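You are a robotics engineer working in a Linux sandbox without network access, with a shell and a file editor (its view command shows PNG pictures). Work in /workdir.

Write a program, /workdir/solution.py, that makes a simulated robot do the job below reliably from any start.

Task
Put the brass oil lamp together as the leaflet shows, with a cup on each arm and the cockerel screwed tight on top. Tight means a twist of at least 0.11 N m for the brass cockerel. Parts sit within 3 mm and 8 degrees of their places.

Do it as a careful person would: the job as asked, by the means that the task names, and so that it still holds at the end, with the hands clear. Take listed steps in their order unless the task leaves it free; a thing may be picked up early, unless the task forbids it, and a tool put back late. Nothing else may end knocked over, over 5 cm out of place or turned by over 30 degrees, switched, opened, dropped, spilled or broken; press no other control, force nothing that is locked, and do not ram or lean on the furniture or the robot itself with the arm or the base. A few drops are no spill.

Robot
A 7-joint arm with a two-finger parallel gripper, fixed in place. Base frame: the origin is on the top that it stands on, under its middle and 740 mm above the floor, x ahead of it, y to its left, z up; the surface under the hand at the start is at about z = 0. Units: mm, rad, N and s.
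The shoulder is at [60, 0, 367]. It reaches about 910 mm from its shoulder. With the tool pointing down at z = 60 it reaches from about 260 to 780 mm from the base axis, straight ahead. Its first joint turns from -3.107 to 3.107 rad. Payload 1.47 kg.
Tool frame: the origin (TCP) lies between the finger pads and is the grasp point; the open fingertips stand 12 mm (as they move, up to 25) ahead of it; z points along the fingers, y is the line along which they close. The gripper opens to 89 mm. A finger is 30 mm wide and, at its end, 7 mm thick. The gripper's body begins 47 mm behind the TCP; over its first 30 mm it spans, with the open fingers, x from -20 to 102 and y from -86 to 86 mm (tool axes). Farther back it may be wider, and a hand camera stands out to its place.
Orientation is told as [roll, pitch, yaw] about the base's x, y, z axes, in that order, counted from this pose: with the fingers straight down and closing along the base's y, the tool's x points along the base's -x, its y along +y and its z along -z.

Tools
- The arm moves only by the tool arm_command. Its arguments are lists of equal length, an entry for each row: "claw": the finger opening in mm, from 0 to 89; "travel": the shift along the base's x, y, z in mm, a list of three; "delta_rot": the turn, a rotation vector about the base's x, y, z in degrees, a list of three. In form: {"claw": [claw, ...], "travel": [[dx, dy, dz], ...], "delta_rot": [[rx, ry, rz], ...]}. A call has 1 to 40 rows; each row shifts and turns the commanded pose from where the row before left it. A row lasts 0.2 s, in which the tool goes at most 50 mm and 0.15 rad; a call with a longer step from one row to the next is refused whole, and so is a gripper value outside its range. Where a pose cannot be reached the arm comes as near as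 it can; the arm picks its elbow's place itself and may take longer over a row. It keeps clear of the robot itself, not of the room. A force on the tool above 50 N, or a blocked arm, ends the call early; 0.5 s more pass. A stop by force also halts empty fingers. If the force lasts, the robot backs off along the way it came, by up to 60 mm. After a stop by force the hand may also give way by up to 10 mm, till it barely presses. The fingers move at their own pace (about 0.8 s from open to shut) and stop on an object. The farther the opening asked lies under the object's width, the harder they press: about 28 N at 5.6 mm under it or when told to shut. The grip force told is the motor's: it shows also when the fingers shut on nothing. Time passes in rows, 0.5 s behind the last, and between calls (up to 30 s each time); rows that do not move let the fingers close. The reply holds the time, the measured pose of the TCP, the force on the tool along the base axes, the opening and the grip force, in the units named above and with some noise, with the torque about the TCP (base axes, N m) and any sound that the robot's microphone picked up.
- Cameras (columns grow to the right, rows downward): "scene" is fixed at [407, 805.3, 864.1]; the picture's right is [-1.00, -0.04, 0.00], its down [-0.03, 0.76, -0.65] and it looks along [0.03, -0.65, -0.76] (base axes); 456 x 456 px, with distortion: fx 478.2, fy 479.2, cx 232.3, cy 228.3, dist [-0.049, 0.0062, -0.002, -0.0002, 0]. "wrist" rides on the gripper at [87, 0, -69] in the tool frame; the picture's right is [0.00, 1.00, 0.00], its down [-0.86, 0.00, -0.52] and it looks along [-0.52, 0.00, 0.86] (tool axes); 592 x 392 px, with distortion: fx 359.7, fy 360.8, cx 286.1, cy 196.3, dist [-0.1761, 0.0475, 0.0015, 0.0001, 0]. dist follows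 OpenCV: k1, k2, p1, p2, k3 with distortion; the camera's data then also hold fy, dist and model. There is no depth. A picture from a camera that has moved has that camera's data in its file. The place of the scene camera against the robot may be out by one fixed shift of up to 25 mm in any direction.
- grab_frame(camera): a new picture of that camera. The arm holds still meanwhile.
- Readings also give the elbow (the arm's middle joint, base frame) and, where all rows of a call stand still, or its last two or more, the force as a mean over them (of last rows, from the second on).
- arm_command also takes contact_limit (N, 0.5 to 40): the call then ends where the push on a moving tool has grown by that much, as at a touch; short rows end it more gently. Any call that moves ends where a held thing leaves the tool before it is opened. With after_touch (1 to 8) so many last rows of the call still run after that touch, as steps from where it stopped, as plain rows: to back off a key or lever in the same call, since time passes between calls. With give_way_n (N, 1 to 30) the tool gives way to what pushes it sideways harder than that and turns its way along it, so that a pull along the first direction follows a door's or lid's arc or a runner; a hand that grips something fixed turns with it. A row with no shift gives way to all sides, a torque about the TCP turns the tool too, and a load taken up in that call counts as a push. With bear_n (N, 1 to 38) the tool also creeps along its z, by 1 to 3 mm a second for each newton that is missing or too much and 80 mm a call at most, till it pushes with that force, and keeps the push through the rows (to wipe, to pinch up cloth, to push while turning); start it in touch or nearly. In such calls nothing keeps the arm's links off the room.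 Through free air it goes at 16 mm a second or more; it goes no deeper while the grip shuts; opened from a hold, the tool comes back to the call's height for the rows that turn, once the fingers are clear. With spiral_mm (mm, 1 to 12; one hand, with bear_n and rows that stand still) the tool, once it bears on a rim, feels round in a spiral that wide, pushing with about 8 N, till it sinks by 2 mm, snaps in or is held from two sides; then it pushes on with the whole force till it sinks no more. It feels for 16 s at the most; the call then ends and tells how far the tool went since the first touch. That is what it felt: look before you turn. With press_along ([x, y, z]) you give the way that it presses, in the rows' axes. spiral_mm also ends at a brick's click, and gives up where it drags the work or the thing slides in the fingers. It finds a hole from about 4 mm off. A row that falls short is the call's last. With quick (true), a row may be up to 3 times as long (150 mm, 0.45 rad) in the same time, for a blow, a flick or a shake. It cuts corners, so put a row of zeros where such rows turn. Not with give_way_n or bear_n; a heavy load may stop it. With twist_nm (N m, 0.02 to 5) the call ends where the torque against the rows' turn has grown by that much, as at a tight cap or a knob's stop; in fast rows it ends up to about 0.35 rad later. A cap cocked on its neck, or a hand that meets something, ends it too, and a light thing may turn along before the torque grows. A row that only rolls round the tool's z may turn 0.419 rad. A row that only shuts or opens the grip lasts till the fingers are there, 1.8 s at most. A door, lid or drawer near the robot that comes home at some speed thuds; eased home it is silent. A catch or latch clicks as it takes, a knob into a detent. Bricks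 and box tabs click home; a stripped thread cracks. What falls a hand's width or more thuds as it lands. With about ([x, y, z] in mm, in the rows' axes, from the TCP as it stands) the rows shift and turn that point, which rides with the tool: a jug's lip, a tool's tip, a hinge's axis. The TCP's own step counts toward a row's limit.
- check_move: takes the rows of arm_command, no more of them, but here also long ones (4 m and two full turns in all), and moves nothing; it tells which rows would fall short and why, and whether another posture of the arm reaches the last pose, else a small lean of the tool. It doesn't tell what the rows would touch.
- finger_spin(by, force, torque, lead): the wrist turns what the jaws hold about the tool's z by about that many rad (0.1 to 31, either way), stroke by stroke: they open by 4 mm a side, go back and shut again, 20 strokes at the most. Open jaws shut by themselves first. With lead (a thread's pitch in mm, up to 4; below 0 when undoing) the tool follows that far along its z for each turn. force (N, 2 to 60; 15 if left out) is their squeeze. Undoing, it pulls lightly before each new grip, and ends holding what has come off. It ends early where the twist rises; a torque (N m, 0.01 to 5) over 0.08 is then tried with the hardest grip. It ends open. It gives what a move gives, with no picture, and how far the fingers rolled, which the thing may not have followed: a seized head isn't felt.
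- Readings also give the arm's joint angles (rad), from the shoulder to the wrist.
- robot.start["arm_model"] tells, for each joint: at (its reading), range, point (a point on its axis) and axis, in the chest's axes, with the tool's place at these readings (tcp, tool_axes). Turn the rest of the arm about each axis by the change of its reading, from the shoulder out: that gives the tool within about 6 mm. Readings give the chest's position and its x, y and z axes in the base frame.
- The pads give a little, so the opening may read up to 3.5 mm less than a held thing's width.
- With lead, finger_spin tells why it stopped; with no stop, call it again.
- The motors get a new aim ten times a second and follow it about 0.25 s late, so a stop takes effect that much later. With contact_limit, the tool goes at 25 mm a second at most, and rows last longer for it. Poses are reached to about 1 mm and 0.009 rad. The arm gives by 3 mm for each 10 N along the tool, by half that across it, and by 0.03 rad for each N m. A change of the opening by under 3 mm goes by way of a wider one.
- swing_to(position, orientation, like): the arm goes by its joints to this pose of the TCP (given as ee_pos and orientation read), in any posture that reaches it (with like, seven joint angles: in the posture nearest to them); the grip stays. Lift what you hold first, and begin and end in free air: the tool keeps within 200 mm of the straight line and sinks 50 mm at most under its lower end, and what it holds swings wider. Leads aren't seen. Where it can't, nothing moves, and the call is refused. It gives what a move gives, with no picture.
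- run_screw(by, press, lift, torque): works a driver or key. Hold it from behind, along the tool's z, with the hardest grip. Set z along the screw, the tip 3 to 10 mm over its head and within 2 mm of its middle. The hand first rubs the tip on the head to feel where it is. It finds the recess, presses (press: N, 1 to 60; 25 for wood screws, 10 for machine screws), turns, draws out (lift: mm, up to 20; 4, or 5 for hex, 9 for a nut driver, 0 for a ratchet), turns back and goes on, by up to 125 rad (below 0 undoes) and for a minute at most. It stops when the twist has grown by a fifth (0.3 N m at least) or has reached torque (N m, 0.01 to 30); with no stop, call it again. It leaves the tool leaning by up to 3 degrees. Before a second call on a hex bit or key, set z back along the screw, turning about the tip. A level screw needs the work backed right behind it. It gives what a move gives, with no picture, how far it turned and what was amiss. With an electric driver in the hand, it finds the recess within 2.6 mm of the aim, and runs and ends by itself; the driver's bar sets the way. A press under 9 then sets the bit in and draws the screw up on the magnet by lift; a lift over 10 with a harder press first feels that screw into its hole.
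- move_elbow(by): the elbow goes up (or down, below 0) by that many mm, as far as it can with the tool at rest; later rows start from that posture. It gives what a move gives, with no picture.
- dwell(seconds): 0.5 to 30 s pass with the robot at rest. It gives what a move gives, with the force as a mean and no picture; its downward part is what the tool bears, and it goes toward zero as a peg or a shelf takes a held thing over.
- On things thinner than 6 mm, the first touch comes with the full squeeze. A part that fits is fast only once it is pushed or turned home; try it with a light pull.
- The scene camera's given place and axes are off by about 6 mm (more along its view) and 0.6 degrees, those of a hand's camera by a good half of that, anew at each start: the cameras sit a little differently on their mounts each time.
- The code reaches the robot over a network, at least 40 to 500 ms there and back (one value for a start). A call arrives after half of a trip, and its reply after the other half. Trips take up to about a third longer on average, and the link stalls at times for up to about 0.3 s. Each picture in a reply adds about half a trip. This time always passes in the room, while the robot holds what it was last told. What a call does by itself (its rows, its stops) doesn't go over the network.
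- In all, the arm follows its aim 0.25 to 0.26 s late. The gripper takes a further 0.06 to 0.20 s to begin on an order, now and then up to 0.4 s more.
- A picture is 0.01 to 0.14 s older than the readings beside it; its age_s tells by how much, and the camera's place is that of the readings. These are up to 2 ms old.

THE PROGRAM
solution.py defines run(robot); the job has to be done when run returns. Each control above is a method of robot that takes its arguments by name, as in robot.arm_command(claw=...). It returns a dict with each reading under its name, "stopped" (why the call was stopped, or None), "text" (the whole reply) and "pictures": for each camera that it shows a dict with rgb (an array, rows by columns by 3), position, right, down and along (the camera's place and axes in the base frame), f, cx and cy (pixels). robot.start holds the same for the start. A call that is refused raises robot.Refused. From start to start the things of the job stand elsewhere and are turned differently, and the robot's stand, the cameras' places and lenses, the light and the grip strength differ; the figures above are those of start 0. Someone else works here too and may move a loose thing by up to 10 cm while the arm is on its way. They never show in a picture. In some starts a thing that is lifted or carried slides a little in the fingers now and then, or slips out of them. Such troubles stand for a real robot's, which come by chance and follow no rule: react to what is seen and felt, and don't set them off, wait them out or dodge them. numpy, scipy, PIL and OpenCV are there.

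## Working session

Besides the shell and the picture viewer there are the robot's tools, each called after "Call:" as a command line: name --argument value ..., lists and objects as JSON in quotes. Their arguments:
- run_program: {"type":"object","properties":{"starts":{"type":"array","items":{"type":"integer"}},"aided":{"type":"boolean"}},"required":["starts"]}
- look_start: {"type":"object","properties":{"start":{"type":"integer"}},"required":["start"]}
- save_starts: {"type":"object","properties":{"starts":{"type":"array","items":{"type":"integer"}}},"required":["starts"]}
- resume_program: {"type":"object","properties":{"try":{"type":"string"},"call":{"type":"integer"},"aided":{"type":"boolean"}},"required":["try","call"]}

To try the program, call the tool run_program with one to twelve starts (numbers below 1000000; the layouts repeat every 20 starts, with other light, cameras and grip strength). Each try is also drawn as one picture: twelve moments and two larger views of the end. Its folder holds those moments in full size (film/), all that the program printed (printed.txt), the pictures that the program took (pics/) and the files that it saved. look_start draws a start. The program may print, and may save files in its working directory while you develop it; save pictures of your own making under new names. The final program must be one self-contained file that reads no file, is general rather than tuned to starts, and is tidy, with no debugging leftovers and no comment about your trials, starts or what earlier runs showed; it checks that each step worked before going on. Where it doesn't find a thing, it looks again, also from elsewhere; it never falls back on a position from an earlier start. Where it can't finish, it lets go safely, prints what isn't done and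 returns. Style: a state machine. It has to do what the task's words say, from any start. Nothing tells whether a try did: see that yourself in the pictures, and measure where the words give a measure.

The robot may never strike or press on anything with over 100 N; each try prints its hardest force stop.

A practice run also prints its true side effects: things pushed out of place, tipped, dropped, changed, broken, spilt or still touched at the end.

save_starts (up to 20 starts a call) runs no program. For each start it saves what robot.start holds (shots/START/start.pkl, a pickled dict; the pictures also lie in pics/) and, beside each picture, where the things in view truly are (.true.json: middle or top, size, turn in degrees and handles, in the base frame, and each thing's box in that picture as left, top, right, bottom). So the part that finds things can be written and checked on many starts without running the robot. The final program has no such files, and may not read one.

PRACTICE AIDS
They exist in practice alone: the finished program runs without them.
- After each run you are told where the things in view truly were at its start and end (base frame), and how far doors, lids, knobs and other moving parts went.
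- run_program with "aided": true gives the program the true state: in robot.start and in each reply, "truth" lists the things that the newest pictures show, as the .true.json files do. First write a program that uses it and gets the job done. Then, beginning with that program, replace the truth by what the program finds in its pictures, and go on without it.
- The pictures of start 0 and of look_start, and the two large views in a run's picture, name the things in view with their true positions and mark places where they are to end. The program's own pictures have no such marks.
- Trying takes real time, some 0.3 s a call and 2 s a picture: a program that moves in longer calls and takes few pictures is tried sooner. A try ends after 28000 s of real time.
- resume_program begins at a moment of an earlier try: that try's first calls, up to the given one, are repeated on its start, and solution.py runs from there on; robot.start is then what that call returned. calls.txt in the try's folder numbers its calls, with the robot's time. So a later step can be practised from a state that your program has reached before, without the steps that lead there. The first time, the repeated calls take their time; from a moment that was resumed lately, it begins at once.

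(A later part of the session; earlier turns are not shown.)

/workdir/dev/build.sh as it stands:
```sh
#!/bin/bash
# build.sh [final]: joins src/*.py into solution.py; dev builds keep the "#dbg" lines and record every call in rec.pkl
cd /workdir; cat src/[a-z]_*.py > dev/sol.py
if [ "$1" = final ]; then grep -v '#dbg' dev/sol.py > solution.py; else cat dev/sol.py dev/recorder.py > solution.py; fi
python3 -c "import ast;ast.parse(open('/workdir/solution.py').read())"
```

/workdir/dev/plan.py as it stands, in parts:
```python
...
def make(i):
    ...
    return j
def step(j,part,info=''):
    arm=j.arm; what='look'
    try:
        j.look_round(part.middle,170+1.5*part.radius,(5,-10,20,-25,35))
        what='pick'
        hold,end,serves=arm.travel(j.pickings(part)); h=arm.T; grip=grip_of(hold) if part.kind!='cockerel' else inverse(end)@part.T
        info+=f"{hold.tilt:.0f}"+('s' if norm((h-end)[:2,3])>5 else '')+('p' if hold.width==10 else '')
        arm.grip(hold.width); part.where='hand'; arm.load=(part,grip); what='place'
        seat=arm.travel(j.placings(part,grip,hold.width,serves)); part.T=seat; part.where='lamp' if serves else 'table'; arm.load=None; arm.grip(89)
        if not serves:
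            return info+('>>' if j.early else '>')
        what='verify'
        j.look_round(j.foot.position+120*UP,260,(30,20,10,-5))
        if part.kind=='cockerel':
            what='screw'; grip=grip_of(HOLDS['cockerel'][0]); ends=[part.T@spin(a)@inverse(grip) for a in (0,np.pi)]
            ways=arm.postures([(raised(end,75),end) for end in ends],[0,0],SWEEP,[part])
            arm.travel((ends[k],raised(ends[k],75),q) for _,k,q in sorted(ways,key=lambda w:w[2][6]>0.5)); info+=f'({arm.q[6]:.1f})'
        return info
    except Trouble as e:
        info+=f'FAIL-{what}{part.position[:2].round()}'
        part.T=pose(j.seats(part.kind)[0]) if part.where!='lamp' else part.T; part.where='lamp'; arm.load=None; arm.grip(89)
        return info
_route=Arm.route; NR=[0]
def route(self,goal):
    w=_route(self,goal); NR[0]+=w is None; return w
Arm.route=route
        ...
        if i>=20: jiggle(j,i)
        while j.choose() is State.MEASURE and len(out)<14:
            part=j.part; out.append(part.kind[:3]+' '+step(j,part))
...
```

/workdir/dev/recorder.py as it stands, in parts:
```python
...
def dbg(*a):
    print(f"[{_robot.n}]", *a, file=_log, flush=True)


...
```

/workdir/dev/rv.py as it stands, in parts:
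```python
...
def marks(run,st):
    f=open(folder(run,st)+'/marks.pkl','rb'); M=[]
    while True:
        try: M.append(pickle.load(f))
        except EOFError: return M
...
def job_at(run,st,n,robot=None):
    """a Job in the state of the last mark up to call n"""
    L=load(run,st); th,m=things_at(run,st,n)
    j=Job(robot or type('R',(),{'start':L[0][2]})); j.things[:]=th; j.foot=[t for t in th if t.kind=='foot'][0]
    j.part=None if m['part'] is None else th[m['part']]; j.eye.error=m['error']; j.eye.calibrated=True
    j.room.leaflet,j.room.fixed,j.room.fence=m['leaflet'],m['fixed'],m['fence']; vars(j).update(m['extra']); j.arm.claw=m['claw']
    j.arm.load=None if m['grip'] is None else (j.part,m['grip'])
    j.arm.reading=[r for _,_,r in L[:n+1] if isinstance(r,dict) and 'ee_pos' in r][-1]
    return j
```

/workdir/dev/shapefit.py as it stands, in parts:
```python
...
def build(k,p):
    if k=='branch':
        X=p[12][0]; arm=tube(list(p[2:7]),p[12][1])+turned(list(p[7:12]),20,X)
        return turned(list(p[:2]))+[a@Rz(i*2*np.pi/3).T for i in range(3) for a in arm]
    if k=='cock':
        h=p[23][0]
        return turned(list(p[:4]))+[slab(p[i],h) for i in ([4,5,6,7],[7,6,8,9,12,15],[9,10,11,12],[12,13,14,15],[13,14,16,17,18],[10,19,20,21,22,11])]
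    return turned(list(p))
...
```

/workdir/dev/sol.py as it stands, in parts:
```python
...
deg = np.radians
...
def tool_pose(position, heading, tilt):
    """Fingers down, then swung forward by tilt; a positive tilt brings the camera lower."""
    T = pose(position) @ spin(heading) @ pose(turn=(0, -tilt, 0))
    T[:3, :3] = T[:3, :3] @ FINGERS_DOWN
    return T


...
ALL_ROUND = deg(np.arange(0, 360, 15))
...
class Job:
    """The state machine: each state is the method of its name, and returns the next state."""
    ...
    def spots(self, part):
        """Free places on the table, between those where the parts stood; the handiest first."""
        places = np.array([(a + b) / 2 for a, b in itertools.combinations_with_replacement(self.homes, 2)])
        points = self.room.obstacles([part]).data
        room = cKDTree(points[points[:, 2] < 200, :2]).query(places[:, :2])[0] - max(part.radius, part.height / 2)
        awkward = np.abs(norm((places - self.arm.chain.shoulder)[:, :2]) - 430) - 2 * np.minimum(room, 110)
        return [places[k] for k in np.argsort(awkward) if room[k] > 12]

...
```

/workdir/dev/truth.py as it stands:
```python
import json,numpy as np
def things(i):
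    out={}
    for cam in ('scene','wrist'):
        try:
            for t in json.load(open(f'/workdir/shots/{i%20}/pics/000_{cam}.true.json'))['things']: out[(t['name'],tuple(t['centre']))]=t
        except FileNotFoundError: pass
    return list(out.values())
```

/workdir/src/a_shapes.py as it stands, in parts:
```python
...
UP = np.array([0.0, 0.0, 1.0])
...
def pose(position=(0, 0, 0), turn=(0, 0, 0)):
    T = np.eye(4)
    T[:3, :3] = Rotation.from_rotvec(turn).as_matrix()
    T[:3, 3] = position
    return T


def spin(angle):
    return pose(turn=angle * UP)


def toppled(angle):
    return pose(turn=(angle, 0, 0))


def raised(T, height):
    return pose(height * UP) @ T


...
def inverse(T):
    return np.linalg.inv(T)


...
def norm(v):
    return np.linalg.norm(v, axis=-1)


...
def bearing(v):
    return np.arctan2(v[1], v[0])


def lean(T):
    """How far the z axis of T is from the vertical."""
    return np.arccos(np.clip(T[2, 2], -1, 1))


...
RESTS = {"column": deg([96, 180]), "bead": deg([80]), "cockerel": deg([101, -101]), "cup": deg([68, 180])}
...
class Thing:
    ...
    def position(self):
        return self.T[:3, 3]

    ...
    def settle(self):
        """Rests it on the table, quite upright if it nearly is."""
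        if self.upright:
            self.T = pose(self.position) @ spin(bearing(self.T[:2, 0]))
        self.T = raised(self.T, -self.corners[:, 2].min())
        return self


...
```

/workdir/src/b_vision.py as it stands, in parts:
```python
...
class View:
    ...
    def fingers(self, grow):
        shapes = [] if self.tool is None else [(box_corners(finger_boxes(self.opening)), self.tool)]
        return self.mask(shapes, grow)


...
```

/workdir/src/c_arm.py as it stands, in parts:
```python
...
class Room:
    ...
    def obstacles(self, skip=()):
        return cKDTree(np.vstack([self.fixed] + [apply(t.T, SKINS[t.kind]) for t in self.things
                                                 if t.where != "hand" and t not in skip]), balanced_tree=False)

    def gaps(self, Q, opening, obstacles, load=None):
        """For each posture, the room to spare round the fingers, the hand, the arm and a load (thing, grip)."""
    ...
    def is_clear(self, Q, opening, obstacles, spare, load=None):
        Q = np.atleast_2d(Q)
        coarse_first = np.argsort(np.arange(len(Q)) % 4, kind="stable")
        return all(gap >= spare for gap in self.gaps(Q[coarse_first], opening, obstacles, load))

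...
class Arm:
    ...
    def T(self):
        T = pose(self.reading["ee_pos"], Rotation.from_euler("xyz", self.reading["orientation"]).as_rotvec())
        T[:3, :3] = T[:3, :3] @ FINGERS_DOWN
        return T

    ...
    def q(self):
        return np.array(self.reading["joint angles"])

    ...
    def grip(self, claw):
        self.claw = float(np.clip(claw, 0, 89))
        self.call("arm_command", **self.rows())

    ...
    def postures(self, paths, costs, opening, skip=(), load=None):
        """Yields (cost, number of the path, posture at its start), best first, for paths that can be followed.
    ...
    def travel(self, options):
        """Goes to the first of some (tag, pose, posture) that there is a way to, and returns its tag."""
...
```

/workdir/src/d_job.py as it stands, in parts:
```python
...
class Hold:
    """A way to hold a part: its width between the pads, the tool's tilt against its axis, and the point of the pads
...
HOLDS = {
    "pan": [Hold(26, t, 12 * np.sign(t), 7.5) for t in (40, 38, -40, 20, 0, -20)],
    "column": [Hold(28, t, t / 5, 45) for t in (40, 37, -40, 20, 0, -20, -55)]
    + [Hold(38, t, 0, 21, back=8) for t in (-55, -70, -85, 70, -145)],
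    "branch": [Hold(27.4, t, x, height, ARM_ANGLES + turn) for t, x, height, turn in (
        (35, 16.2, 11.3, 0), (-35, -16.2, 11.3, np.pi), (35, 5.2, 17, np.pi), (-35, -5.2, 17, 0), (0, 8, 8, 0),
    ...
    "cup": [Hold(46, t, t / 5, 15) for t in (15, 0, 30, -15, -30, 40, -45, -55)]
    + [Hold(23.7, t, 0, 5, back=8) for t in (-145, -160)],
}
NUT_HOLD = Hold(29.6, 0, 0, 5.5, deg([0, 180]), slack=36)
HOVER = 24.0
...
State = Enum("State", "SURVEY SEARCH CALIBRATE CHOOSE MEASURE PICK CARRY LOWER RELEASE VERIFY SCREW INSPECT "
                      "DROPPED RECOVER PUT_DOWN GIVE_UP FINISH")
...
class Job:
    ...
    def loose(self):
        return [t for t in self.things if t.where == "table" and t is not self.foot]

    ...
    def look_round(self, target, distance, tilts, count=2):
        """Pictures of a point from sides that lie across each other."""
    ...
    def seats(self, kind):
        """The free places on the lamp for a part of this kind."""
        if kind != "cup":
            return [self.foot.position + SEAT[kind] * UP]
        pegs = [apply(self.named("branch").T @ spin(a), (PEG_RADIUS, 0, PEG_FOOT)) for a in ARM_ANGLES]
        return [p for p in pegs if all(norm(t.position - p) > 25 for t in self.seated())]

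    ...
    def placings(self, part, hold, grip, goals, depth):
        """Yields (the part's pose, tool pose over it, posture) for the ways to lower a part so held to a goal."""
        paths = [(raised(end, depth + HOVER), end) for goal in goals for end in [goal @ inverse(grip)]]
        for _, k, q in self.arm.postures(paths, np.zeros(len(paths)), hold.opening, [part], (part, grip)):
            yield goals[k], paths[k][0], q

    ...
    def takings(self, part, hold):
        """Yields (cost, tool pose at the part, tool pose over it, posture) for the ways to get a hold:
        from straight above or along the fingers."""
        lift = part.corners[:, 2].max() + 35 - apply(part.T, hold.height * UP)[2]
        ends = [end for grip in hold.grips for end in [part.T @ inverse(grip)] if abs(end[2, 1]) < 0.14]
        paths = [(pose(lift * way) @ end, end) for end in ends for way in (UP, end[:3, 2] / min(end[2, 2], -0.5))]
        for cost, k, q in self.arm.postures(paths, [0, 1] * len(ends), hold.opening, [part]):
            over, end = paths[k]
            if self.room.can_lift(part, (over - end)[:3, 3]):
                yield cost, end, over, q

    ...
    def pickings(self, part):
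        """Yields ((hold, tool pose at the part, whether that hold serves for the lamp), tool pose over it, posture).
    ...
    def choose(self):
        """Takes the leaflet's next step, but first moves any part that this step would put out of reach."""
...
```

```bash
        self.views.append(self.look())
        if not self.eye.sees(part, self.views[-1], others):
            return self.lose(part)
        self.eye.fit([part], self.views, leeway(part), others, reach=2)
        dbg(part.position, (self.hold.width, self.hold.tilt), "heading", np.degrees([heading_of(end), tilt_of(end)]).round(), serves, arm.q)  #dbg
        end = part.settle().T @ inverse(grip)
        arm.grip(self.hold.opening)
        arm.line(end, pace=5, rest=1, contact_limit=5)
        dbg(arm.reading["stopped"], arm.T[:3, 3] - end[:3, 3])  #dbg
        there = self.eye.sees(part, self.look(), others, within=5)
        if not (there and norm(arm.T[:3, 3] - end[:3, 3]) < 3 and self.close_on(self.hold)):
            self.misses[part.kind] += there
            arm.grip(self.hold.opening)
            arm.back_off()
            return self.lose(part)
        view = self.look()
        grip = inverse(view.tool) @ part.T
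        grip[1, 3] -= apply(grip, self.hold.height * UP)[1]
        part.T, part.where, arm.load = view.tool @ grip, "hand", (part, grip)
        self.likeness = Likeness(part, view)
        arm.back_off()
        self.follow_load()
        return State.CARRY if serves else State.PUT_DOWN

    def carry(self):
        """Brings the part over its seat, and checks that the lamp is still there."""
        self.seat = self.arm.travel(self.onto_lamp(self.part, self.hold, self.arm.load[1]))
        dbg("over", self.seat[:3, 3], self.arm.opening, np.degrees(heading_of(self.arm.T)).round(), self.arm.q)  #dbg
        if self.eye.sees(self.lamp(), self.follow_load(), self.loose() + [self.part], within=4):
            return State.LOWER
        self.room.avoid(self.foot.position, 170, ROD_TOP)
        self.lose(self.foot)
        return State.PUT_DOWN

    def lower(self):
        """Lines the part up with its rod or peg and slides it down."""
        arm, depth = self.arm, depth_of(self.part.kind)
        arm.line(self.over_seat(depth + 5), pace=5, contact_limit=5)
        arm.settle(self.over_seat(depth + 5), within=0.6)
        if not self.sink():
            raise Trouble(f"the {self.part.kind} does not go to its seat")
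        return State.RELEASE

    def release(self):
        """Lets go of the part on the lamp and draws the hand straight up."""
        arm, part = self.arm, self.part
        self.let_go("lamp")
        arm.line(raised(arm.T, max(depth_of(part.kind), part.height) + 30), pace=10)
        arm.grip(89)
        return State.VERIFY

    def verify(self):
        """Measures the lamp anew, and checks that the last part sits on it."""
        part, foot = self.part, self.foot
        self.views = self.look_round(foot.position + 120 * UP, 260, (30, 20, 10, -5))
        lamp = self.lamp(without=part)
        share, _ = self.eye.fit([lamp], self.views, STANDING * [1, 1, 1, 1, 1, 0.01], self.loose() + [part], reach=4)
        shift = (lamp.position - foot.position) * [1, 1, 0]
        dbg("lamp", share, lamp.position, shift)  #dbg
        if share[0] < 0.45:
            return self.lose(foot)
        for thing in [foot, *self.seated()]:
            thing.T = pose(shift * (0.5 if norm(shift) < 1.5 else 1)) @ thing.T
        for thing in self.seated():
            if (thing is part or thing.kind == "branch") and not self.sits(thing):
                return self.lose(thing)
        return State.CHOOSE

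    def screw(self):
        """Takes the cockerel by its nut from straight above and turns it, half a turn a grip, until it is tight."""
        arm, bird, grip = self.arm, self.part, NUT_HOLD.grips[0]
        self.seat = raised(pose(self.foot.position), SCREWED)
        self.setbacks += 1
        paths = [(raised(end, 75), end) for g in NUT_HOLD.grips for end in [bird.T @ inverse(g)]]
        ways = sorted(arm.postures(paths, [0, 0], NUT_HOLD.opening, [bird]), key=lambda way: abs(way[2][6] + 0.7))
        end = arm.travel((paths[k][1], paths[k][0], q) for _, k, q in ways)
        arm.grip(NUT_HOLD.opening)
        arm.line(end, pace=5, rest=1, contact_limit=5)
        posture = arm.q
        for _ in range(24):
            if posture[6] < LAST_ROLL - 0.2:
                arm.settle(end, within=0.5)
                if not self.close_on(NUT_HOLD):
                    raise Trouble("the fingers did not close on the cockerel's nut")
                held = inverse(arm.T) @ bird.T
                posture[6] = self.stroke(posture[6])
                turned = arm.T @ held
                height = np.clip(turned[2, 3], SCREWED, SEAT["cockerel"]) - SCREWED
                bird.T = raised(self.seat, height) @ spin(bearing(turned[:2, 0]))
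                arm.grip(NUT_HOLD.opening)
            if self.tight or posture[6] < 0.2:
                break
            posture[6] -= np.pi
            end = pose(bird.position) @ spin(heading_of(arm.T) + np.pi) @ inverse(grip)
            arm.swing(end, posture)
        dbg("screwed", self.tight, bird.position - self.seat[:3, 3])  #dbg
        arm.back_off()
        arm.grip(89)
        return State.VERIFY

    def inspect(self):
        """Checks that every part sits on the lamp, and takes the hand clear."""
        self.views = self.look_round(self.foot.position + 130 * UP, 280, (30, 20, 10, -5), 3)
        for thing in self.seated():
            if not self.sits(thing):
                return self.lose(thing)
        if not self.tight:
            return State.CHOOSE
        self.rise(330)
        print("The lamp is assembled.")
        return State.FINISH

    # ------------------------------------------------------------ states: when something has gone wrong

    def dropped(self):
        """Takes the hand away from where it lost its part."""
        self.part.T = pose(self.arm.T[:3, 3])
        state = self.lose(self.part)
        self.arm.back_off()
        return state

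    def recover(self):
        """Backs away as the hand came, and puts down what it holds."""
        arm = self.arm
        if not arm.load:
            arm.grip(arm.opening + 20)
        arm.back_off()
        if arm.load:
            self.follow_load()
            return State.PUT_DOWN
        self.rise(290)
        return State.SURVEY if self.room.leaflet is None else State.CHOOSE

    def put_down(self):
        """Sets the held part on a free spot of the table."""
        arm, part = self.arm, self.part
        self.seat = arm.travel(self.onto_table(part, self.hold, arm.load[1]))
        self.follow_load()
        arm.line(self.over_seat(8), pace=5, contact_limit=5)
        arm.line(self.over_seat(-6), pace=1.5, contact_limit=4)
        self.let_go("table")
        self.rise(part.corners[:, 2].max() + 30)
        self.setbacks += 0.5
        return State.CHOOSE if part.upright else self.lose(part)

    def give_up(self):
        """Lets go safely, takes the hand clear and says what is not done."""
        arm = self.arm
        if arm.load:
            with suppress(Trouble, Slipped):
                arm.back_off()
                self.put_down()
        with suppress(Trouble, Slipped):
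            if arm.load:
                arm.line(raised(arm.T, -arm.T[2, 3]), pace=5, contact_limit=4)
        arm.load = None
        with suppress(Trouble):
            arm.grip(arm.opening + 20)
            self.rise(330)
        undone = list((Counter(PARTS[1:]) - Counter(t.kind for t in self.seated())).elements())
        print(f"Not on the lamp: {', '.join(undone) or 'nothing'}.")
        print("The cockerel is tight." if self.tight else "The cockerel is not screwed tight.")
        return State.FINISH


def run(robot):
    Job(robot).run()
E
python3 - <<'E'
def sub(path,old,new,count=1):
    s=open(path).read()
    assert s.count(old)==1,(path,old,s.count(old))
    open(path,'w').write(s.replace(old,new))
A,B,C='src/a_shapes.py','src/b_vision.py','src/c_arm.py'
sub(A,'from copy import copy\n','from contextlib import suppress\nfrom copy import copy\n')
sub(A,'from collections import Counter, namedtuple','from collections import Counter')
sub(A,'"cockerel": 190.0}','"cockerel": 199.0}')
sub(B,'''        return moves(seeds)[scores.argmax()], scores.max()''','''        self.score = scores.max()  #dbg
        return moves(seeds)[scores.argmax()]''')
sub(B,"since it was gripped, and how well the edges then match.","since it was gripped.")
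sub(B,"    return best[1], best[0] / 2.1","    return best[1]")
sub(B,"(x along it, y towards its back), and how well it matched.","(x along it, y towards its back).")
sub(B,'''def overlap(view''','''def work_centre(start):
    """The middle of the brass on the table, as the first pictures show it, at a handy distance from the robot."""
    places = []
    for picture in start["pictures"].values():
        view = View(picture)
        plain = (view.brass < 0.2).astype(np.float32)
        wood = cv2.blur(view.red * plain, (31, 31)) > 0.15 * cv2.blur(plain, (31, 31))
        places += [p for p, _ in brass_spots(view, ~wood)]
    centre = np.median(places, 0)[:2] if len(places) > 2 else np.array(start["ee_pos"][:2])
    return np.r_[centre * np.clip(norm(centre), 380, 520) / norm(centre), 0]


def overlap(view''')
sub(C,'''    def obstacles(self, skip=()):''','''    def avoid(self, place, radius, top):
        """Keeps the arm out of an upright cylinder until the room is next furnished."""
        self.fixed = np.vstack([self.fixed, place + skin(turned([(radius, 0), (radius, top), (0, top)]), 12.0)])

    def obstacles(self, skip=()):''')
sub(C,"        self.load = None\n","        self.load = self.haven = None\n")
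sub(C,'''        self.refused = []
        for tag''','''        self.haven, self.refused = None, []
        for tag''')
sub(C,'''                    if norm(self.T[:3, 3] - T[:3, 3]) < 6:
                        return tag''','''                    if norm(self.T[:3, 3] - T[:3, 3]) < 6:
                        self.haven = T[:3, 3]
                        return tag''')
sub(C,'''    def grip(self, claw):''','''    def back_off(self):
        """Goes straight back to the place in free air where the last travel ended."""
        if self.haven is not None:
            self.line(pose(self.haven - self.T[:3, 3]) @ self.T, pace=12)

    def grip(self, claw):''')
sub(C,'''        starts, ends = (np.array''','''        if not paths:
            return
        starts, ends = (np.array''')
sub(C,"def aim_at(self, target, distance, headings, tilts, wish=None):","def aim_at(self, target, distance, headings, tilts, cost):")
sub(C,"(wish(heading) if wish else 0)","cost(heading)")
R='dev/recorder.py'
sub(R,"hold=job.hold and tuple(job.hold),","hold=job.hold and vars(job.hold), haven=job.arm.haven,")
sub(R,'''    job.hold, job.room.clutter = k["hold"] and Hold(*k["hold"]), k["clutter"]
''','''    job.room.clutter, job.arm.haven = k["clutter"], k.get("haven")
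    if isinstance(k["hold"], dict):
        job.hold = Hold.__new__(Hold)
        vars(job.hold).update(k["hold"])
''')
E
dev/build.sh; cd dev; python3 - <<'E'
s=open('holds.py').read()
s=s.replace("G=grip_of(h);","G=h.grips[0];").replace("op=getattr(h,'opening',h.width+SLACK)","op=h.opening").replace(" x{h.x:5.1f}","").replace(" hd{np.degrees(h.headings[0]):4.0f}","")
s=s.replace('''rod)-3.8:4.1f}")''','''rod)-3.8:4.1f}",end=' ')
    for a in RESTS.get(kind,[]):
        t=Thing(kind,toppled(a)).settle()
        for g in h.grips:
            e=t.T@inverse(g)
            if abs(e[2,1])<0.14 and e[2,2]<-0.5: print(f"| rest {np.degrees(a):.0f} tilt {np.degrees(tilt_of(e)):.0f} low {apply(e,box_corners(fb))[...,2].min():.1f} {apply(e,box_corners(body_boxes(op)))[...,2].min():.0f}",end=' '); break
    print()''')
open('holds.py','w').write(s)
E
python3 holds.py | grep -v ^branch
```

```text
pan      w 26.0 t  40 h  7.5 | slide 16.5 shut gap  2.6 open gap  4.1 body 41.2 | low finger   5.6 open   7.1 body  18.9 rod 14.8 
pan      w 26.0 t  38 h  7.5 | slide 16.5 shut gap  2.7 open gap  4.2 body 43.2 | low finger   5.7 open   7.2 body  23.3 rod 10.4 
pan      w 26.0 t -40 h  7.5 | slide 16.5 shut gap  2.6 open gap  4.1 body 41.2 | low finger   5.6 open   7.1 body  55.5 rod -3.8 
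pan      w 26.0 t  20 h  7.5 | slide 16.0 shut gap  3.5 open gap  5.3 body 47.9 | low finger   6.5 open   8.3 body  61.2 rod -3.8 
pan      w 26.0 t   0 h  7.5 | slide 14.5 shut gap  4.5 open gap  6.4 body 49.5 | low finger   7.5 open   9.4 body  73.4 rod -3.8 
pan      w 26.0 t -20 h  7.5 | slide 16.0 shut gap  3.5 open gap  5.3 body 47.9 | low finger   6.5 open   8.3 body  70.8 rod -3.8 
column   w 28.0 t  40 h 45.0 | slide 25.0 shut gap 11.8 open gap  9.9 body 41.0 | low finger  40.5 open  42.1 body  53.7 rod 18.1 | rest 96 tilt -56 low -2.7 25 
column   w 28.0 t  37 h 45.0 | slide 24.5 shut gap 11.9 open gap  9.9 body 40.8 | low finger  40.4 open  42.1 body  60.1 rod 14.5 | rest 96 tilt -59 low -2.9 19 
column   w 28.0 t -40 h 45.0 | slide 25.0 shut gap 11.8 open gap  9.9 body 41.0 | low finger  40.5 open  42.1 body  90.3 rod 18.1 | rest 96 tilt 56 low -2.7 -24 
column   w 28.0 t  20 h 45.0 | slide 22.5 shut gap 14.0 open gap  9.9 body 41.3 | low finger  41.2 open  43.2 body  95.9 rod -3.8 
column   w 28.0 t   0 h 45.0 | slide 20.5 shut gap 15.4 open gap  9.9 body 43.7 | low finger  45.0 open  47.1 body 111.1 rod -3.8 
column   w 28.0 t -20 h 45.0 | slide 22.5 shut gap 14.0 open gap  9.9 body 41.3 | low finger  41.2 open  43.2 body 105.7 rod -3.8 
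column   w 28.0 t -55 h 45.0 | slide 23.5 shut gap 12.3 open gap  9.9 body 42.5 | low finger  41.7 open  42.9 body  71.4 rod 30.3 | rest 96 tilt 41 low -0.7 10 
column   w 38.0 t -55 h 21.0 | slide 18.0 shut gap 99.0 open gap 10.0 body 27.8 | low finger   4.1 open   5.8 body  33.3 rod  7.4 | rest 96 tilt 41 low 3.0 13 
column   w 38.0 t -70 h 21.0 | slide 18.0 shut gap 99.0 open gap 10.0 body 38.1 | low finger   4.2 open   5.2 body   4.0 rod 37.4 | rest 96 tilt 26 low 5.1 47 
column   w 38.0 t -85 h 21.0 | slide 16.5 shut gap 99.0 open gap 10.0 body 40.3 | low finger   5.4 open   5.6 body -24.2 rod 54.5 | rest 96 tilt 11 low 8.1 75 
column   w 38.0 t  70 h 21.0 | slide 18.0 shut gap 99.0 open gap 10.0 body 38.1 | low finger   4.2 open   5.2 body -50.4 rod 48.4 | rest 96 tilt -26 low 5.1 66 
column   w 38.0 t-145 h 21.0 | slide 33.5 shut gap 99.0 open gap 10.0 body 32.6 | low finger -31.3 open -33.7 body -256.4 rod 39.6 | rest 96 tilt -49 low 2.3 42 | rest 180 tilt 35 low 29.8 53 
bead     w 32.0 t  15 h  5.0 | slide 18.0 shut gap  0.0 open gap  9.0 body 32.0 | low finger   2.8 open   5.1 body  66.7 rod 22.2 
bead     w 32.0 t   0 h  5.0 | slide 18.0 shut gap  0.0 open gap  9.0 body 33.1 | low finger   5.0 open   7.4 body  71.4 rod 21.0 
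bead     w 32.0 t  30 h  5.0 | slide 19.5 shut gap  0.0 open gap  9.0 body 32.3 | low finger   2.3 open   4.4 body  36.5 rod 26.3 | rest 80 tilt -50 low -4.1 35 
bead     w 32.0 t -15 h  5.0 | slide 18.0 shut gap  0.0 open gap  9.0 body 32.0 | low finger   2.8 open   5.1 body  68.8 rod 22.2 
bead     w 32.0 t -30 h  5.0 | slide 19.5 shut gap  0.0 open gap  9.0 body 32.3 | low finger   2.3 open   4.4 body  60.7 rod 26.3 | rest 80 tilt 50 low -4.1 -13 
bead     w 32.0 t -45 h  5.0 | slide 20.5 shut gap  0.0 open gap  9.0 body 34.5 | low finger   1.9 open   3.6 body  46.6 rod 34.5 | rest 80 tilt 35 low 0.0 24 
bead     w 33.0 t -50 h 19.5 | slide 18.0 shut gap 99.0 open gap  9.5 body 37.1 | low finger   2.9 open   4.5 body  41.8 rod 39.0 | rest 80 tilt 30 low 2.8 37 
bead     w 33.0 t -65 h 19.5 | slide 19.5 shut gap 99.0 open gap  9.5 body 38.9 | low finger   2.5 open   3.6 body  12.4 rod 46.4 | rest 80 tilt 15 low 5.7 69 
bead     w 33.0 t -80 h 19.5 | slide 18.0 shut gap 99.0 open gap  9.5 body 42.0 | low finger   3.3 open   3.8 body -16.5 rod 52.4 | rest 80 tilt 0 low 9.3 76 
bead     w 33.0 t  50 h 19.5 | slide 18.0 shut gap 99.0 open gap  9.5 body 37.1 | low finger   2.9 open   4.5 body  -5.8 rod 39.0 | rest 80 tilt -30 low 2.8 61 
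bead     w 33.0 t  65 h 19.5 | slide 19.5 shut gap 99.0 open gap  9.5 body 38.9 | low finger   2.5 open   3.6 body -40.4 rod 46.4 | rest 80 tilt -15 low 5.7 72 
cockerel w 10.0 t   0 h 30.0 | slide 37.5 shut gap  9.6 open gap 10.1 body 27.0 | low finger  30.0 open  30.7 body  94.7 rod 85.3 
cockerel w 10.0 t  20 h 30.0 | slide 33.0 shut gap  7.8 open gap 10.1 body 25.1 | low finger  26.2 open  26.9 body  81.4 rod 84.0 
cockerel w 10.0 t -20 h 30.0 | slide 37.0 shut gap  7.8 open gap 10.1 body 24.7 | low finger  26.2 open  26.9 body  89.4 rod 84.0 
cockerel w 10.0 t  35 h 30.0 | slide 29.0 shut gap  5.9 open gap  9.3 body 24.8 | low finger  25.4 open  26.0 body  49.8 rod 81.9 
cockerel w 10.0 t -40 h 30.0 | slide 34.0 shut gap  5.6 open gap  9.2 body 25.8 | low finger  25.5 open  26.0 body  75.8 rod 81.0 
cockerel w 10.0 t -55 h 30.0 | slide 34.0 shut gap  6.3 open gap  9.8 body 28.2 | low finger  26.7 open  27.1 body  56.7 rod 78.1 
cockerel w 29.6 t   0 h  5.0 | slide 11.0 shut gap 99.0 open gap 10.0 body  6.9 | low finger   5.0 open   7.2 body  71.2 rod 61.9 
cockerel w 29.6 t  25 h  5.0 | slide 12.5 shut gap 99.0 open gap 10.0 body  5.3 | low finger   2.4 open   4.5 body  47.1 rod 61.9 
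cockerel w 29.6 t -25 h  5.0 | slide 12.5 shut gap 99.0 open gap 10.0 body  5.6 | low finger   2.4 open   4.5 body  64.7 rod 61.9 
cockerel w 29.6 t -45 h  5.0 | slide 13.5 shut gap 99.0 open gap 10.0 body 12.4 | low finger   1.9 open   3.5 body  46.7 rod 61.9 
cockerel w 29.6 t -85 h 10.0 | slide 44.5 shut gap  9.6 open gap 18.0 body 42.9 | low finger  -5.6 open  -5.2 body -35.1 rod 54.5 | rest 101 tilt 16 low 4.0 66 | rest -101 tilt 16 low 4.0 66 
cockerel w 29.6 t -75 h 10.0 | slide 44.5 shut gap  8.0 open gap 18.0 body 42.6 | low finger  -6.6 open  -5.2 body -16.4 rod 55.4 | rest 101 tilt 26 low 2.0 45 | rest -101 tilt 26 low 2.0 45 
cockerel w 29.6 t -95 h 10.0 | slide 44.5 shut gap  9.6 open gap 18.0 body 42.4 | low finger  -8.7 open  -9.1 body -57.0 rod 53.3 | rest 101 tilt 6 low 6.3 76 | rest -101 tilt 6 low 6.3 76 
cup      w 46.0 t  15 h 15.0 | slide 20.0 shut gap 99.0 open gap 10.0 body 42.4 | low finger  11.9 open  15.4 body  74.3 rod 67.9 | rest 68 tilt -53 low 2.4 35 
cup      w 46.0 t   0 h 15.0 | slide 19.0 shut gap 99.0 open gap 10.0 body 45.0 | low finger  15.0 open  18.6 body  82.6 rod 68.0 
cup      w 46.0 t  30 h 15.0 | slide 22.0 shut gap 99.0 open gap 10.0 body 39.7 | low finger  10.5 open  13.7 body  43.4 rod 67.5 | rest 68 tilt -38 low 3.9 54 
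cup      w 46.0 t -15 h 15.0 | slide 20.0 shut gap 99.0 open gap 10.0 body 42.4 | low finger  11.9 open  15.4 body  78.5 rod 67.9 | rest 68 tilt 53 low 2.4 -14 
cup      w 46.0 t -30 h 15.0 | slide 22.0 shut gap 99.0 open gap 10.0 body 39.7 | low finger  10.5 open  13.7 body  67.5 rod 67.5 | rest 68 tilt 38 low 3.9 20 
cup      w 46.0 t  40 h 15.0 | slide 23.0 shut gap 99.0 open gap 10.0 body 38.8 | low finger  10.5 open  13.3 body  22.4 rod 67.1 | rest 68 tilt -28 low 6.0 65 
cup      w 46.0 t -45 h 15.0 | slide 22.5 shut gap 99.0 open gap 10.0 body 38.7 | low finger  10.8 open  13.3 body  54.3 rod 67.0 | rest 68 tilt 23 low 7.4 54 
cup      w 46.0 t -55 h 15.0 | slide 22.5 shut gap 99.0 open gap 10.0 body 38.8 | low finger  11.7 open  13.8 body  40.4 rod 66.7 | rest 68 tilt 13 low 10.9 77 
cup      w 23.7 t-145 h  5.0 | slide 44.5 shut gap  0.0 open gap  4.0 body 46.2 | low finger -47.3 open -48.7 body -273.3 rod 49.4 | rest 180 tilt 35 low 13.8 38 
cup      w 23.7 t-160 h  5.0 | slide 44.5 shut gap  0.0 open gap  5.9 body 48.1 | low finger -50.5 open -52.2 body -301.6 rod 48.9 | rest 180 tilt 20 low 16.4 71 
```

```bash
cd /workdir && export OMP_NUM_THREADS=1 OPENBLAS_NUM_THREADS=1 && cat > dev/ed.py <<'E'
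def sub(path,old,new):
    path={'A':'/workdir/src/a_shapes.py','B':'/workdir/src/b_vision.py','C':'/workdir/src/c_arm.py','D':'/workdir/src/d_job.py'}.get(path,path)
    s=open(path).read()
    assert s.count(old)==1,(path,old,s.count(old))
    open(path,'w').write(s.replace(old,new))
E
cd dev && python3 - <<'E'
from ed import sub
sub('D',"Hold(23.7, t, 0, 5, back=8)","Hold(23.7, t, 10, 10)")
sub('D','''        ends = [end for grip in hold.grips for end in [part.T @ inverse(grip)] if abs(end[2, 1]) < 0.14]
        paths = [(pose(lift * way) @ end, end) for end in ends for way in (UP, end[:3, 2] / min(end[2, 2], -0.5))]
''','''        ends = [end for end in part.T @ inverse(hold.grips) if abs(end[2, 1]) < 0.14 and end[2, 2] < -0.5]
        paths = [(pose(lift * way) @ end, end) for end in ends for way in (UP, end[:3, 2] / end[2, 2])]
''')
sub('D','''        paths = [(raised(end, 75), end) for g in NUT_HOLD.grips for end in [bird.T @ inverse(g)]]
''','''        paths = [(raised(end, 75), end) for end in bird.T @ inverse(NUT_HOLD.grips)]
''')
sub('D','''        paths = [(raised(end, depth + HOVER), end) for goal in goals for end in [goal @ inverse(grip)]]
''','''        paths = [(raised(end, depth + HOVER), end) for end in goals @ inverse(grip)]
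''')
s=open('plan.py').read()
a=s.index("def step("); b=s.index("_route=")
s=s[:a]+'''def step(j,part,info=''):
    arm=j.arm; what='look'
    try:
        j.look_round(part.middle,170+1.5*part.radius,(5,-10,20,-25,35))
        what='pick'
        hold,end,serves=arm.travel(j.pickings(part)); h=arm.T; grip=inverse(end)@part.T
        info+=('' if part.upright else f'L{np.degrees(lean(part.T)):.0f}:')+f"{hold.tilt:.0f}"+('s' if norm((h-end)[:2,3])>5 else '')+('' if hold.width==HOLDS[part.kind][0].width else f'w{hold.width:.0f}')
        arm.grip(hold.width); part.where='hand'; arm.load=(part,grip); what='place'
        seat=arm.travel((j.onto_lamp if serves else j.onto_table)(part,hold,grip)); part.T=seat; part.where='lamp' if serves else 'table'; arm.load=None; arm.grip(89)
        if not serves:
            if not part.upright:
                z=part.T[:3,2]; part.T=pose(part.position)@spin(bearing(z)+np.pi/2)@toppled(RESTS[part.kind][0]); part.settle()
            return info+('>>' if j.early else '>')
        what='verify'
        j.look_round(j.foot.position+120*UP,260,(30,20,10,-5))
        if part.kind=='cockerel':
            what='screw'; paths=[(raised(end,75),end) for end in part.T@inverse(NUT_HOLD.grips)]
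            ways=sorted(arm.postures(paths,[0,0],66,[part]),key=lambda way:abs(way[2][6]+0.7))
            arm.travel((k,paths[k][0],q) for _,k,q in ways); info+=f'({arm.q[6]:.1f})'
        return info
    except Trouble as e:
        info+=f'FAIL-{what}{part.position[:2].round()}'
        part.T=pose(j.seats(part.kind)[0]) if part.where!='lamp' else part.T; part.where='lamp'; arm.load=None; arm.grip(89)
        return info
'''+s[b:]
s=s.replace("        while j.choose()","""        j.eye.calibrated=True
        if len(sys.argv)>2:
            rng=np.random.default_rng(i)
            for t in j.loose():
                if t.kind in RESTS: t.T=pose(t.position)@spin(rng.uniform(0,6.28))@toppled(rng.choice(RESTS[t.kind])); m=t.middle-t.position; t.T=pose(-m)@t.T; t.settle()
        while j.choose()""").replace("len(out)<14","len(out)<24")
open('plan.py','w').write(s)
E
./build.sh; python3 - <<'E'
from rv import *
import glob
for d in glob.glob('/workdir/runs/01[23]_*'):
    run,st=d.split('/')[-1].split('_start'); pickle.dump(marks(run,st)[-1]['leaflet'],open(f'leaf_{st}.pkl','wb'))
E
(timeout 560 python3 plan.py 'range(0,10)' > p1.txt 2>&1 &) ; timeout 560 python3 plan.py 'range(10,20)' > p2.txt 2>&1; sleep 10; cat p1.txt p2.txt
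```

```text
0 L pan 40 | col 40 | bra 35 | bea 15 | coc FAIL-pick[282. 173.] | cup 15 | cup 15 | cup 15 54s noroute 10
1 L pan 40 | col 40 | bra 35 | bea 15 | coc 0(0.3) | cup 15 | cup 15 | cup 15 47s noroute 0
2 L pan 40 | col 40 | bra 35 | bea 15 | coc 0(-0.7) | cup 30 | cup 15 | cup 30 51s noroute 0
3 L pan 40 | col 40 | bra 35 | bea 15 | coc 0(-2.2) | cup 30s | cup 30 | cup 15 45s noroute 1
4 L pan 40 | col 40 | bra 35 | bea 15 | coc 20(-1.8) | cup 15 | cup 15 | cup 15 34s noroute 0
5 L pan 40 | col 40 | bra 35 | bea 15 | coc 0(-1.5) | cup 30 | cup 15 | cup 15 34s noroute 0
6 L pan 40 | col 40 | bra 35 | bea 15 | coc 20(-2.2) | cup 30 | cup 15 | cup 15 40s noroute 1
7 L pan 40 | col 40 | coc -25w30>> | bra 35 | bea 15 | coc 0(-1.3) | cup 40 | cup 15 | cup 15 57s noroute 0
8 L pan 40 | col 40 | bra 35 | bea 15 | coc 20(-1.4) | cup 30 | cup 30 | cup 15 52s noroute 0
10 L pan 40 | col 40 | bra 35 | bea 15 | coc 20(0.1) | cup 30 | cup 15 | cup -55 54s noroute 0
11 L pan 40 | col 40 | bra 35 | bea 15 | coc 20(0.2) | cup 30 | cup 15 | cup -55 60s noroute 0
12 L pan 40 | col 40 | bra 35 | bea 15 | coc 20(-1.1) | cup 15 | cup 15 | cup 15 45s noroute 0
13 - pan 40 | col 40 | bra 35 | bea 15 | coc 0(-0.9) | cup 30 | cup 15 | cup 15 40s noroute 0
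14 L pan 40 | col 40 | bra 35 | bea 15 | coc 0(-2.1) | cup 15 | cup 15 | cup 15 32s noroute 0
15 L pan 40 | col 40 | bra 35 | bea 15 | coc 20(-1.2) | cup 30 | cup 15 | cup 15 37s noroute 0
16 L pan 40 | col 40 | bra 35 | bea 15 | coc 0(-1.5) | cup 30s | cup 15 | cup 15 37s noroute 0
17 L pan 40 | col 40 | bra 35 | bea 30 | coc 20(-1.5) | cup 15 | cup 15 | cup 15 38s noroute 0
18 L pan 40 | col 40 | cup -55>> | bra 35 | bea 15 | coc 20(0.6) | cup 15 | cup 15 | cup 15 53s noroute 0
19 L pan 40 | col 40 | bra -35 | bea 15 | coc 0(-0.4) | cup 15 | cup 15 | cup 15 51s noroute 1
```

```bash
cd /workdir/dev && export OMP_NUM_THREADS=1 OPENBLAS_NUM_THREADS=1 && cat p1.txt | tail -1; cat > t9.py <<'E'
from plan import *
j=make(0); j.tight=True; j.eye.calibrated=True
while j.choose() is State.MEASURE and j.part.kind!='cockerel': step(j,j.part)
part=j.part; arm=j.arm
print(j.foot.position,[(t.kind,t.position) for t in j.loose()], np.degrees(bearing(part.T[:2,0])))
j.look_round(part.middle,170+1.5*part.radius,(5,-10,20,-25,35))
ob=j.room.obstacles()
print(arm.q,arm.T[:3,3],list(j.room.gaps([arm.q],89,ob)))
for (h,end,s),over,q in j.pickings(part):
    print(h.width,h.tilt,s,over[:3,3],q,[round(g,1) for o in (89,h.opening) for g in j.room.gaps([q],o,ob)],arm.route(q) is not None)
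E
python3 t9.py
```

```text
9 L pan 40 | col 40 | bra 35 | bea 15 | coc -45sw30(-2.1) | cup 15 | cup 15 | cup 15 53s noroute 0
[400.  88.   0.] [('cup', array([697., 349.,   0.])), ('cup', array([527.,  13.,   0.])), ('cup', array([353., 331.,   0.])), ('cockerel', array([282., 173.,   0.]))] 57.0
[ 0.74 -0.23 -0.    2.85 -0.15  0.56 -0.96] [278.33 187.07 155.05] [25.0]
10 0 True [282.  173.  127.5] [ 0.1  -0.18  0.64  2.91  0.28  0.39 -0.53] [np.float64(10.0), np.float64(17.1)] False
10 20 True [284.61 177.02 127.36] [ 0.67  0.07  0.06  2.61 -0.13  0.81 -0.16] [np.float64(10.0), np.float64(17.5)] False
10 20 True [284.61 177.02 127.36] [ 0.75  0.07 -0.02  2.61 -0.12  0.81 -0.17] [np.float64(10.0), np.float64(17.5)] False
10 -20 True [284.61 177.02 127.36] [ 1.82  0.14 -1.07  2.61  0.05  0.8   2.84] [np.float64(10.0), np.float64(17.5)] False
10 -20 True [284.61 177.02 127.36] [-0.76  0.65  1.43  2.55 -0.83  1.11 -2.76] [np.float64(10.0), np.float64(17.5)] False
10 35 True [286.69 180.22 126.99] [ 0.76  0.28  0.    2.36 -0.15  1.11 -0.12] [np.float64(10.0), np.float64(21.3)] False
10 35 True [286.69 180.22 126.99] [ 0.73  0.28  0.03  2.36 -0.16  1.11 -0.12] [np.float64(10.0), np.float64(21.3)] False
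10 -40 True [287.41 181.34 126.79] [ 1.71  0.58 -0.94  2.27  0.28  1.24  2.64] [np.float64(10.1), np.float64(23.5)] False
10 -40 True [287.41 181.34 126.79] [-0.38  0.91  1.23  2.21 -0.79  1.56 -2.68] [np.float64(10.1), np.float64(23.5)] False
10 -55 True [289.72 184.88 125.85] [ 1.62  0.85 -0.87  2.01  0.3   1.53  2.59] [np.float64(10.6), 25.0] False
10 -55 True [289.72 184.88 125.85] [-0.19  1.11  1.14  1.95 -0.76  1.87 -2.63] [np.float64(10.6), 25.0] False
29.6 25 True [282.56 175.11 128.34] [ 0.78  0.09  0.02  2.58 -0.27  0.87 -0.29] [np.float64(12.5), 25.0] False
29.6 25 True [282.56 175.11 128.34] [ 0.71  0.09  0.08  2.58 -0.28  0.88 -0.28] [np.float64(12.5), 25.0] False
29.6 -25 True [282.56 175.11 128.34] [ 1.66  0.14 -0.84  2.58 -0.14  0.85  2.74] [np.float64(12.5), 25.0] False
29.6 -25 True [294.33 219.02 128.34] [ 1.61  0.27 -0.74  2.44 -0.01  0.9   2.7 ] [25.0, 25.0] True
29.6 -45 True [284.51 182.36 127.23] [ 1.74  0.56 -0.83  2.28  0.07  1.21  2.61] [np.float64(16.6), 25.0] True
29.6 -45 True [284.51 182.36 127.23] [-0.29  1.1   1.3   2.18 -0.98  1.82 -2.73] [np.float64(16.6), 25.0] True
10 0 True [282.  173.  127.5] [ 1.25 -0.18 -0.67  2.91 -0.3   0.39 -0.12] [np.float64(10.0), np.float64(17.1)] False
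```

```bash
cd /workdir/dev && export OMP_NUM_THREADS=1 OPENBLAS_NUM_THREADS=1 && python3 - <<'E'
from ed import sub
sub('C','''        for k in np.argsort(total):
            if good[k] and total[k] < 9 and self.room.is_clear(track[k], opening, near, 0) and self.room.is_clear(
                    track[k, -1], opening, everything, self.SPARE + 2, load):
                yield total[k], which[k], track[k, -1]
''','''        arriving = opening if load else self.opening
        for k in np.argsort(total):
            if (good[k] and total[k] < 9 and self.room.is_clear(track[k], opening, near, 0)
                    and self.room.is_clear(track[k, -1], arriving, everything, self.SPARE + 2, load)):
                yield total[k], which[k], track[k, -1]
''')
sub('D','''        from straight above or along the fingers."""''','''        from straight above, from higher up, or along the fingers."""''')
sub('D','''        paths = [(pose(lift * way) @ end, end) for end in ends for way in (UP, end[:3, 2] / end[2, 2])]
        for cost, k, q in self.arm.postures(paths, [0, 1] * len(ends), hold.opening, [part]):
''','''        paths = [(pose(lift * way) @ end, end) for end in ends for way in (UP, 2.2 * UP, end[:3, 2] / end[2, 2])]
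        for cost, k, q in self.arm.postures(paths, [0, 0.5, 1] * len(ends), hold.opening, [part]):
''')
E
./build.sh; (timeout 570 python3 plan.py '[0,7,9,18,1,2]' > p1.txt 2>&1 &) ; timeout 570 python3 plan.py 'range(0,6)' lying > p2.txt 2>&1; cat p1.txt p2.txt
```

```text
0 L pan 40 | col 40 | bra 35 | bea 15 | coc 20(-0.7) | cup 15 | cup 15 | cup 15 54s noroute 0
7 L pan 40 | col 40 | coc -25w30>> | bra 35 | bea 15 | coc 0(-1.3) | cup 40 | cup 15 | cup 15 66s noroute 0
9 L pan 40 | col 40 | bra 35 | bea 15 | coc -45w30(-2.1) | cup 15 | cup 15 | cup 15 54s noroute 0
18 L pan 40 | col 40 | cup -55>> | bra 35 | bea 15 | coc 20(0.6) | cup 15 | cup 15 | cup 15 71s noroute 0
1 L pan 40 | col 40 | bra 35 | bea 15 | coc 0(0.3) | cup 15 | cup 15 | cup 15 49s noroute 0
2 L pan 40 | col 40 | bra 35 | bea 15 | coc 0(-0.7) | cup 30 | cup 15 | cup 30 57s noroute 0
0 L pan 40 | col L180:-145w38> | col L96:-55w38 | coc L101:-85w30>> | bra 35 | bea L80:-80w33 | coc L101:-85w30(0.4) | cup L68:40 | cup FAIL-pick[525.  29.] | cup L180:-160w24> | cup L68:-45 87s noroute 0
1 L pan 40 | col L180:-145w38> | col L96:-55w38 | bra 35 | bea L80:-45 | coc L101:-85w30(-0.7) | cup L68:15 | cup L180:-160w24> | cup L68:15 | cup L68:15 58s noroute 0
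2 L pan 40 | col L96:-55w38 | bra 35 | bea L80:-45 | coc L101:-95w30(-0.3) | cup L180:-145w24> | cup L68:15 | cup L68:15 | cup L68:30 49s noroute 0
3 L pan 40 | col L96:-55w38 | bra 35 | bea L80:-50w33 | coc L101:-85w30(-0.5) | cup FAIL-pick[ 119. -162.] | cup L68:-45 | cup L68:15 47s noroute 0
4 L pan 40 | col L180:-145w38> | col L96:-55w38 | bra 35 | bea L80:-65w33 | coc FAIL-pick[251.   3.] | cup L180:-145w24> | cup L68:15 | cup L68:15 | cup L180:-160w24> | cup L68:15 69s noroute 0
5 L pan 40 | col L96:-85w38 | bea L80:65w33>> | bra 35 | bea L80:-45 | coc L101:-85w30(-0.0) | cup FAIL-pick[741. 343.] | cup L180:-160w24> | cup L68:15 | cup L180:-160w24> | cup L68:-30 78s noroute 0
```

```bash
cd /workdir/dev && cat > topple.py <<'E'


_carry, _toppled = Job.carry, Counter()


def _practice_drop(self):
    """Practice only: lays a part down askew, so that picking up fallen parts can be tried."""
    part, arm = self.part, self.arm
    if _toppled[part.kind] >= {"column": 1, "bead": 1, "cockerel": 1, "cup": 2}.get(part.kind, 0) or not part.upright or self.hold.tilt < -46 or getattr(self, "_was_lying", False):
        return _carry(self)
    _toppled[part.kind] += 1
    poses = [tool_pose(spot + 58 * UP, h, deg(-62 if self.hold.tilt > -10 else 35)) for spot in self.spots(part)[:2] for h in ALL_ROUND]
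    arm.travel((None, poses[k], q) for _, k, q in arm.postures([(T, T) for T in poses], np.zeros(len(poses)), self.hold.opening, load=arm.load))
    arm.load = None
    arm.grip(89)
    dbg("PRACTICE DROP", arm.T[:3, 3])
    self.setbacks = 0
    return State.DROPPED


_pick = Job.pick


def _noting_pick(self):
    self._was_lying = not self.part.upright
    return _pick(self)


Job.carry, Job.pick = _practice_drop, _noting_pick
E
cat > build.sh <<'E'
#!/bin/bash
# build.sh [final|extra.py]: joins src/*.py into solution.py; dev builds keep the "#dbg" lines and record every call in rec.pkl
cd /workdir; cat src/[a-z]_*.py > dev/sol.py
if [ "$1" = final ]; then grep -v '#dbg' dev/sol.py > solution.py; else cat dev/sol.py dev/recorder.py ${1:+dev/$1} > solution.py; fi
python3 -c "import ast;ast.parse(open('/workdir/solution.py').read())"
E
./build.sh topple.py
```

```text
(no output)
```

Call:
run_program --starts '[13,14]'

```text
start 13: the program ran to its end; ended at 390 s after 173 calls; force stops 0; side effects: none; picture: runs/014_start13/film.png
truly, at the start (base frame, mm): lamp foot middle [515.0, 59.0, 102.0], turned 117.0 degrees; drip pan middle [685.0, 273.0, 11.0], turned -89.0 degrees; tall column middle [303.0, 144.0, 33.0], turned -67.0 degrees; three-armed branch middle [285.0, -31.0, 13.0], turned -136.0 degrees; oil cup middle [507.0, 386.0, 17.0], turned 78.0 degrees; oil cup middle [444.0, 189.0, 17.0], turned 128.0 degrees; oil cup middle [735.0, 438.0, 17.0], turned -140.0 degrees; round bead middle [361.0, 105.0, 18.0], turned -38.0 degrees; brass cockerel middle [420.0, -112.0, 34.0], turned 39.0 degrees
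truly, at the end (base frame, mm): lamp foot middle [516.0, 57.0, 102.0], turned 117.0 degrees; drip pan middle [516.0, 57.0, 51.0], turned -47.0 degrees; tall column middle [478.0, 286.0, 33.0], turned -63.0 degrees; three-armed branch middle [285.0, -31.0, 13.0], turned -136.0 degrees; oil cup middle [507.0, 386.0, 17.0], turned 78.0 degrees; oil cup middle [444.0, 189.0, 17.0], turned 128.0 degrees; oil cup middle [735.0, 438.0, 17.0], turned -140.0 degrees; round bead middle [361.0, 105.0, 18.0], turned -38.0 degrees; brass cockerel middle [420.0, -112.0, 34.0], turned 39.0 degrees; orange t-shirt middle [40.0, -294.0, 24.0]; folded teal t-shirt middle [204.0, -505.0, 31.0], turned -134.0 degrees; folded yellow t-shirt middle [205.0, -502.0, 10.0], turned -136.0 degrees
Looking for the column.
Looking for the foot.
Not found: foot.
Not found: foot.
Not on the lamp: column, branch, bead, cockerel, cup, cup, cup.
The cockerel is not screwed tight.

start 14: the program ran to its end; ended at 529 s after 252 calls; force stops 0; side effects: none; picture: runs/014_start14/film.png
truly, at the start (base frame, mm): lamp foot middle [318.0, 202.0, 102.0], turned -11.0 degrees; drip pan middle [636.0, 239.0, 11.0], turned -131.0 degrees; tall column middle [488.0, 77.0, 33.0], turned -150.0 degrees; three-armed branch middle [235.0, -33.0, 13.0], turned -129.0 degrees; oil cup middle [514.0, 300.0, 17.0], turned 88.0 degrees; oil cup middle [525.0, 155.0, 17.0], turned 105.0 degrees; oil cup middle [672.0, 443.0, 17.0], turned -65.0 degrees; round bead middle [391.0, 14.0, 18.0], turned 96.0 degrees; brass cockerel middle [339.0, -125.0, 34.0], turned 118.0 degrees; leaflet middle [674.0, -54.0, 133.0], turned -136.0 degrees
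truly, at the end (base frame, mm): lamp foot middle [319.0, 261.0, 102.0], turned -11.0 degrees; drip pan middle [319.0, 262.0, 51.0], turned -173.0 degrees; tall column middle [489.0, 60.0, 33.0], turned -13.0 degrees; three-armed branch middle [235.0, -33.0, 13.0], turned -129.0 degrees; oil cup middle [514.0, 300.0, 17.0], turned 88.0 degrees; oil cup middle [525.0, 155.0, 17.0], turned 105.0 degrees; oil cup middle [672.0, 443.0, 17.0], turned -65.0 degrees; round bead middle [391.0, 14.0, 18.0], turned 96.0 degrees; brass cockerel middle [339.0, -125.0, 34.0], turned 118.0 degrees; orange t-shirt middle [40.0, -294.0, 24.0]; folded teal t-shirt middle [204.0, -505.0, 31.0], turned -134.0 degrees; folded yellow t-shirt middle [205.0, -502.0, 10.0], turned -136.0 degrees
Looking for the foot.
Looking for the foot.
The pan slipped from the fingers.
Looking for the pan.
Looking for the column.
Looking for the foot.
Not found: foot.
Not found: foot.
Not on the lamp: column, branch, bead, cockerel, cup, cup, cup.
The cockerel is not screwed tight.
```

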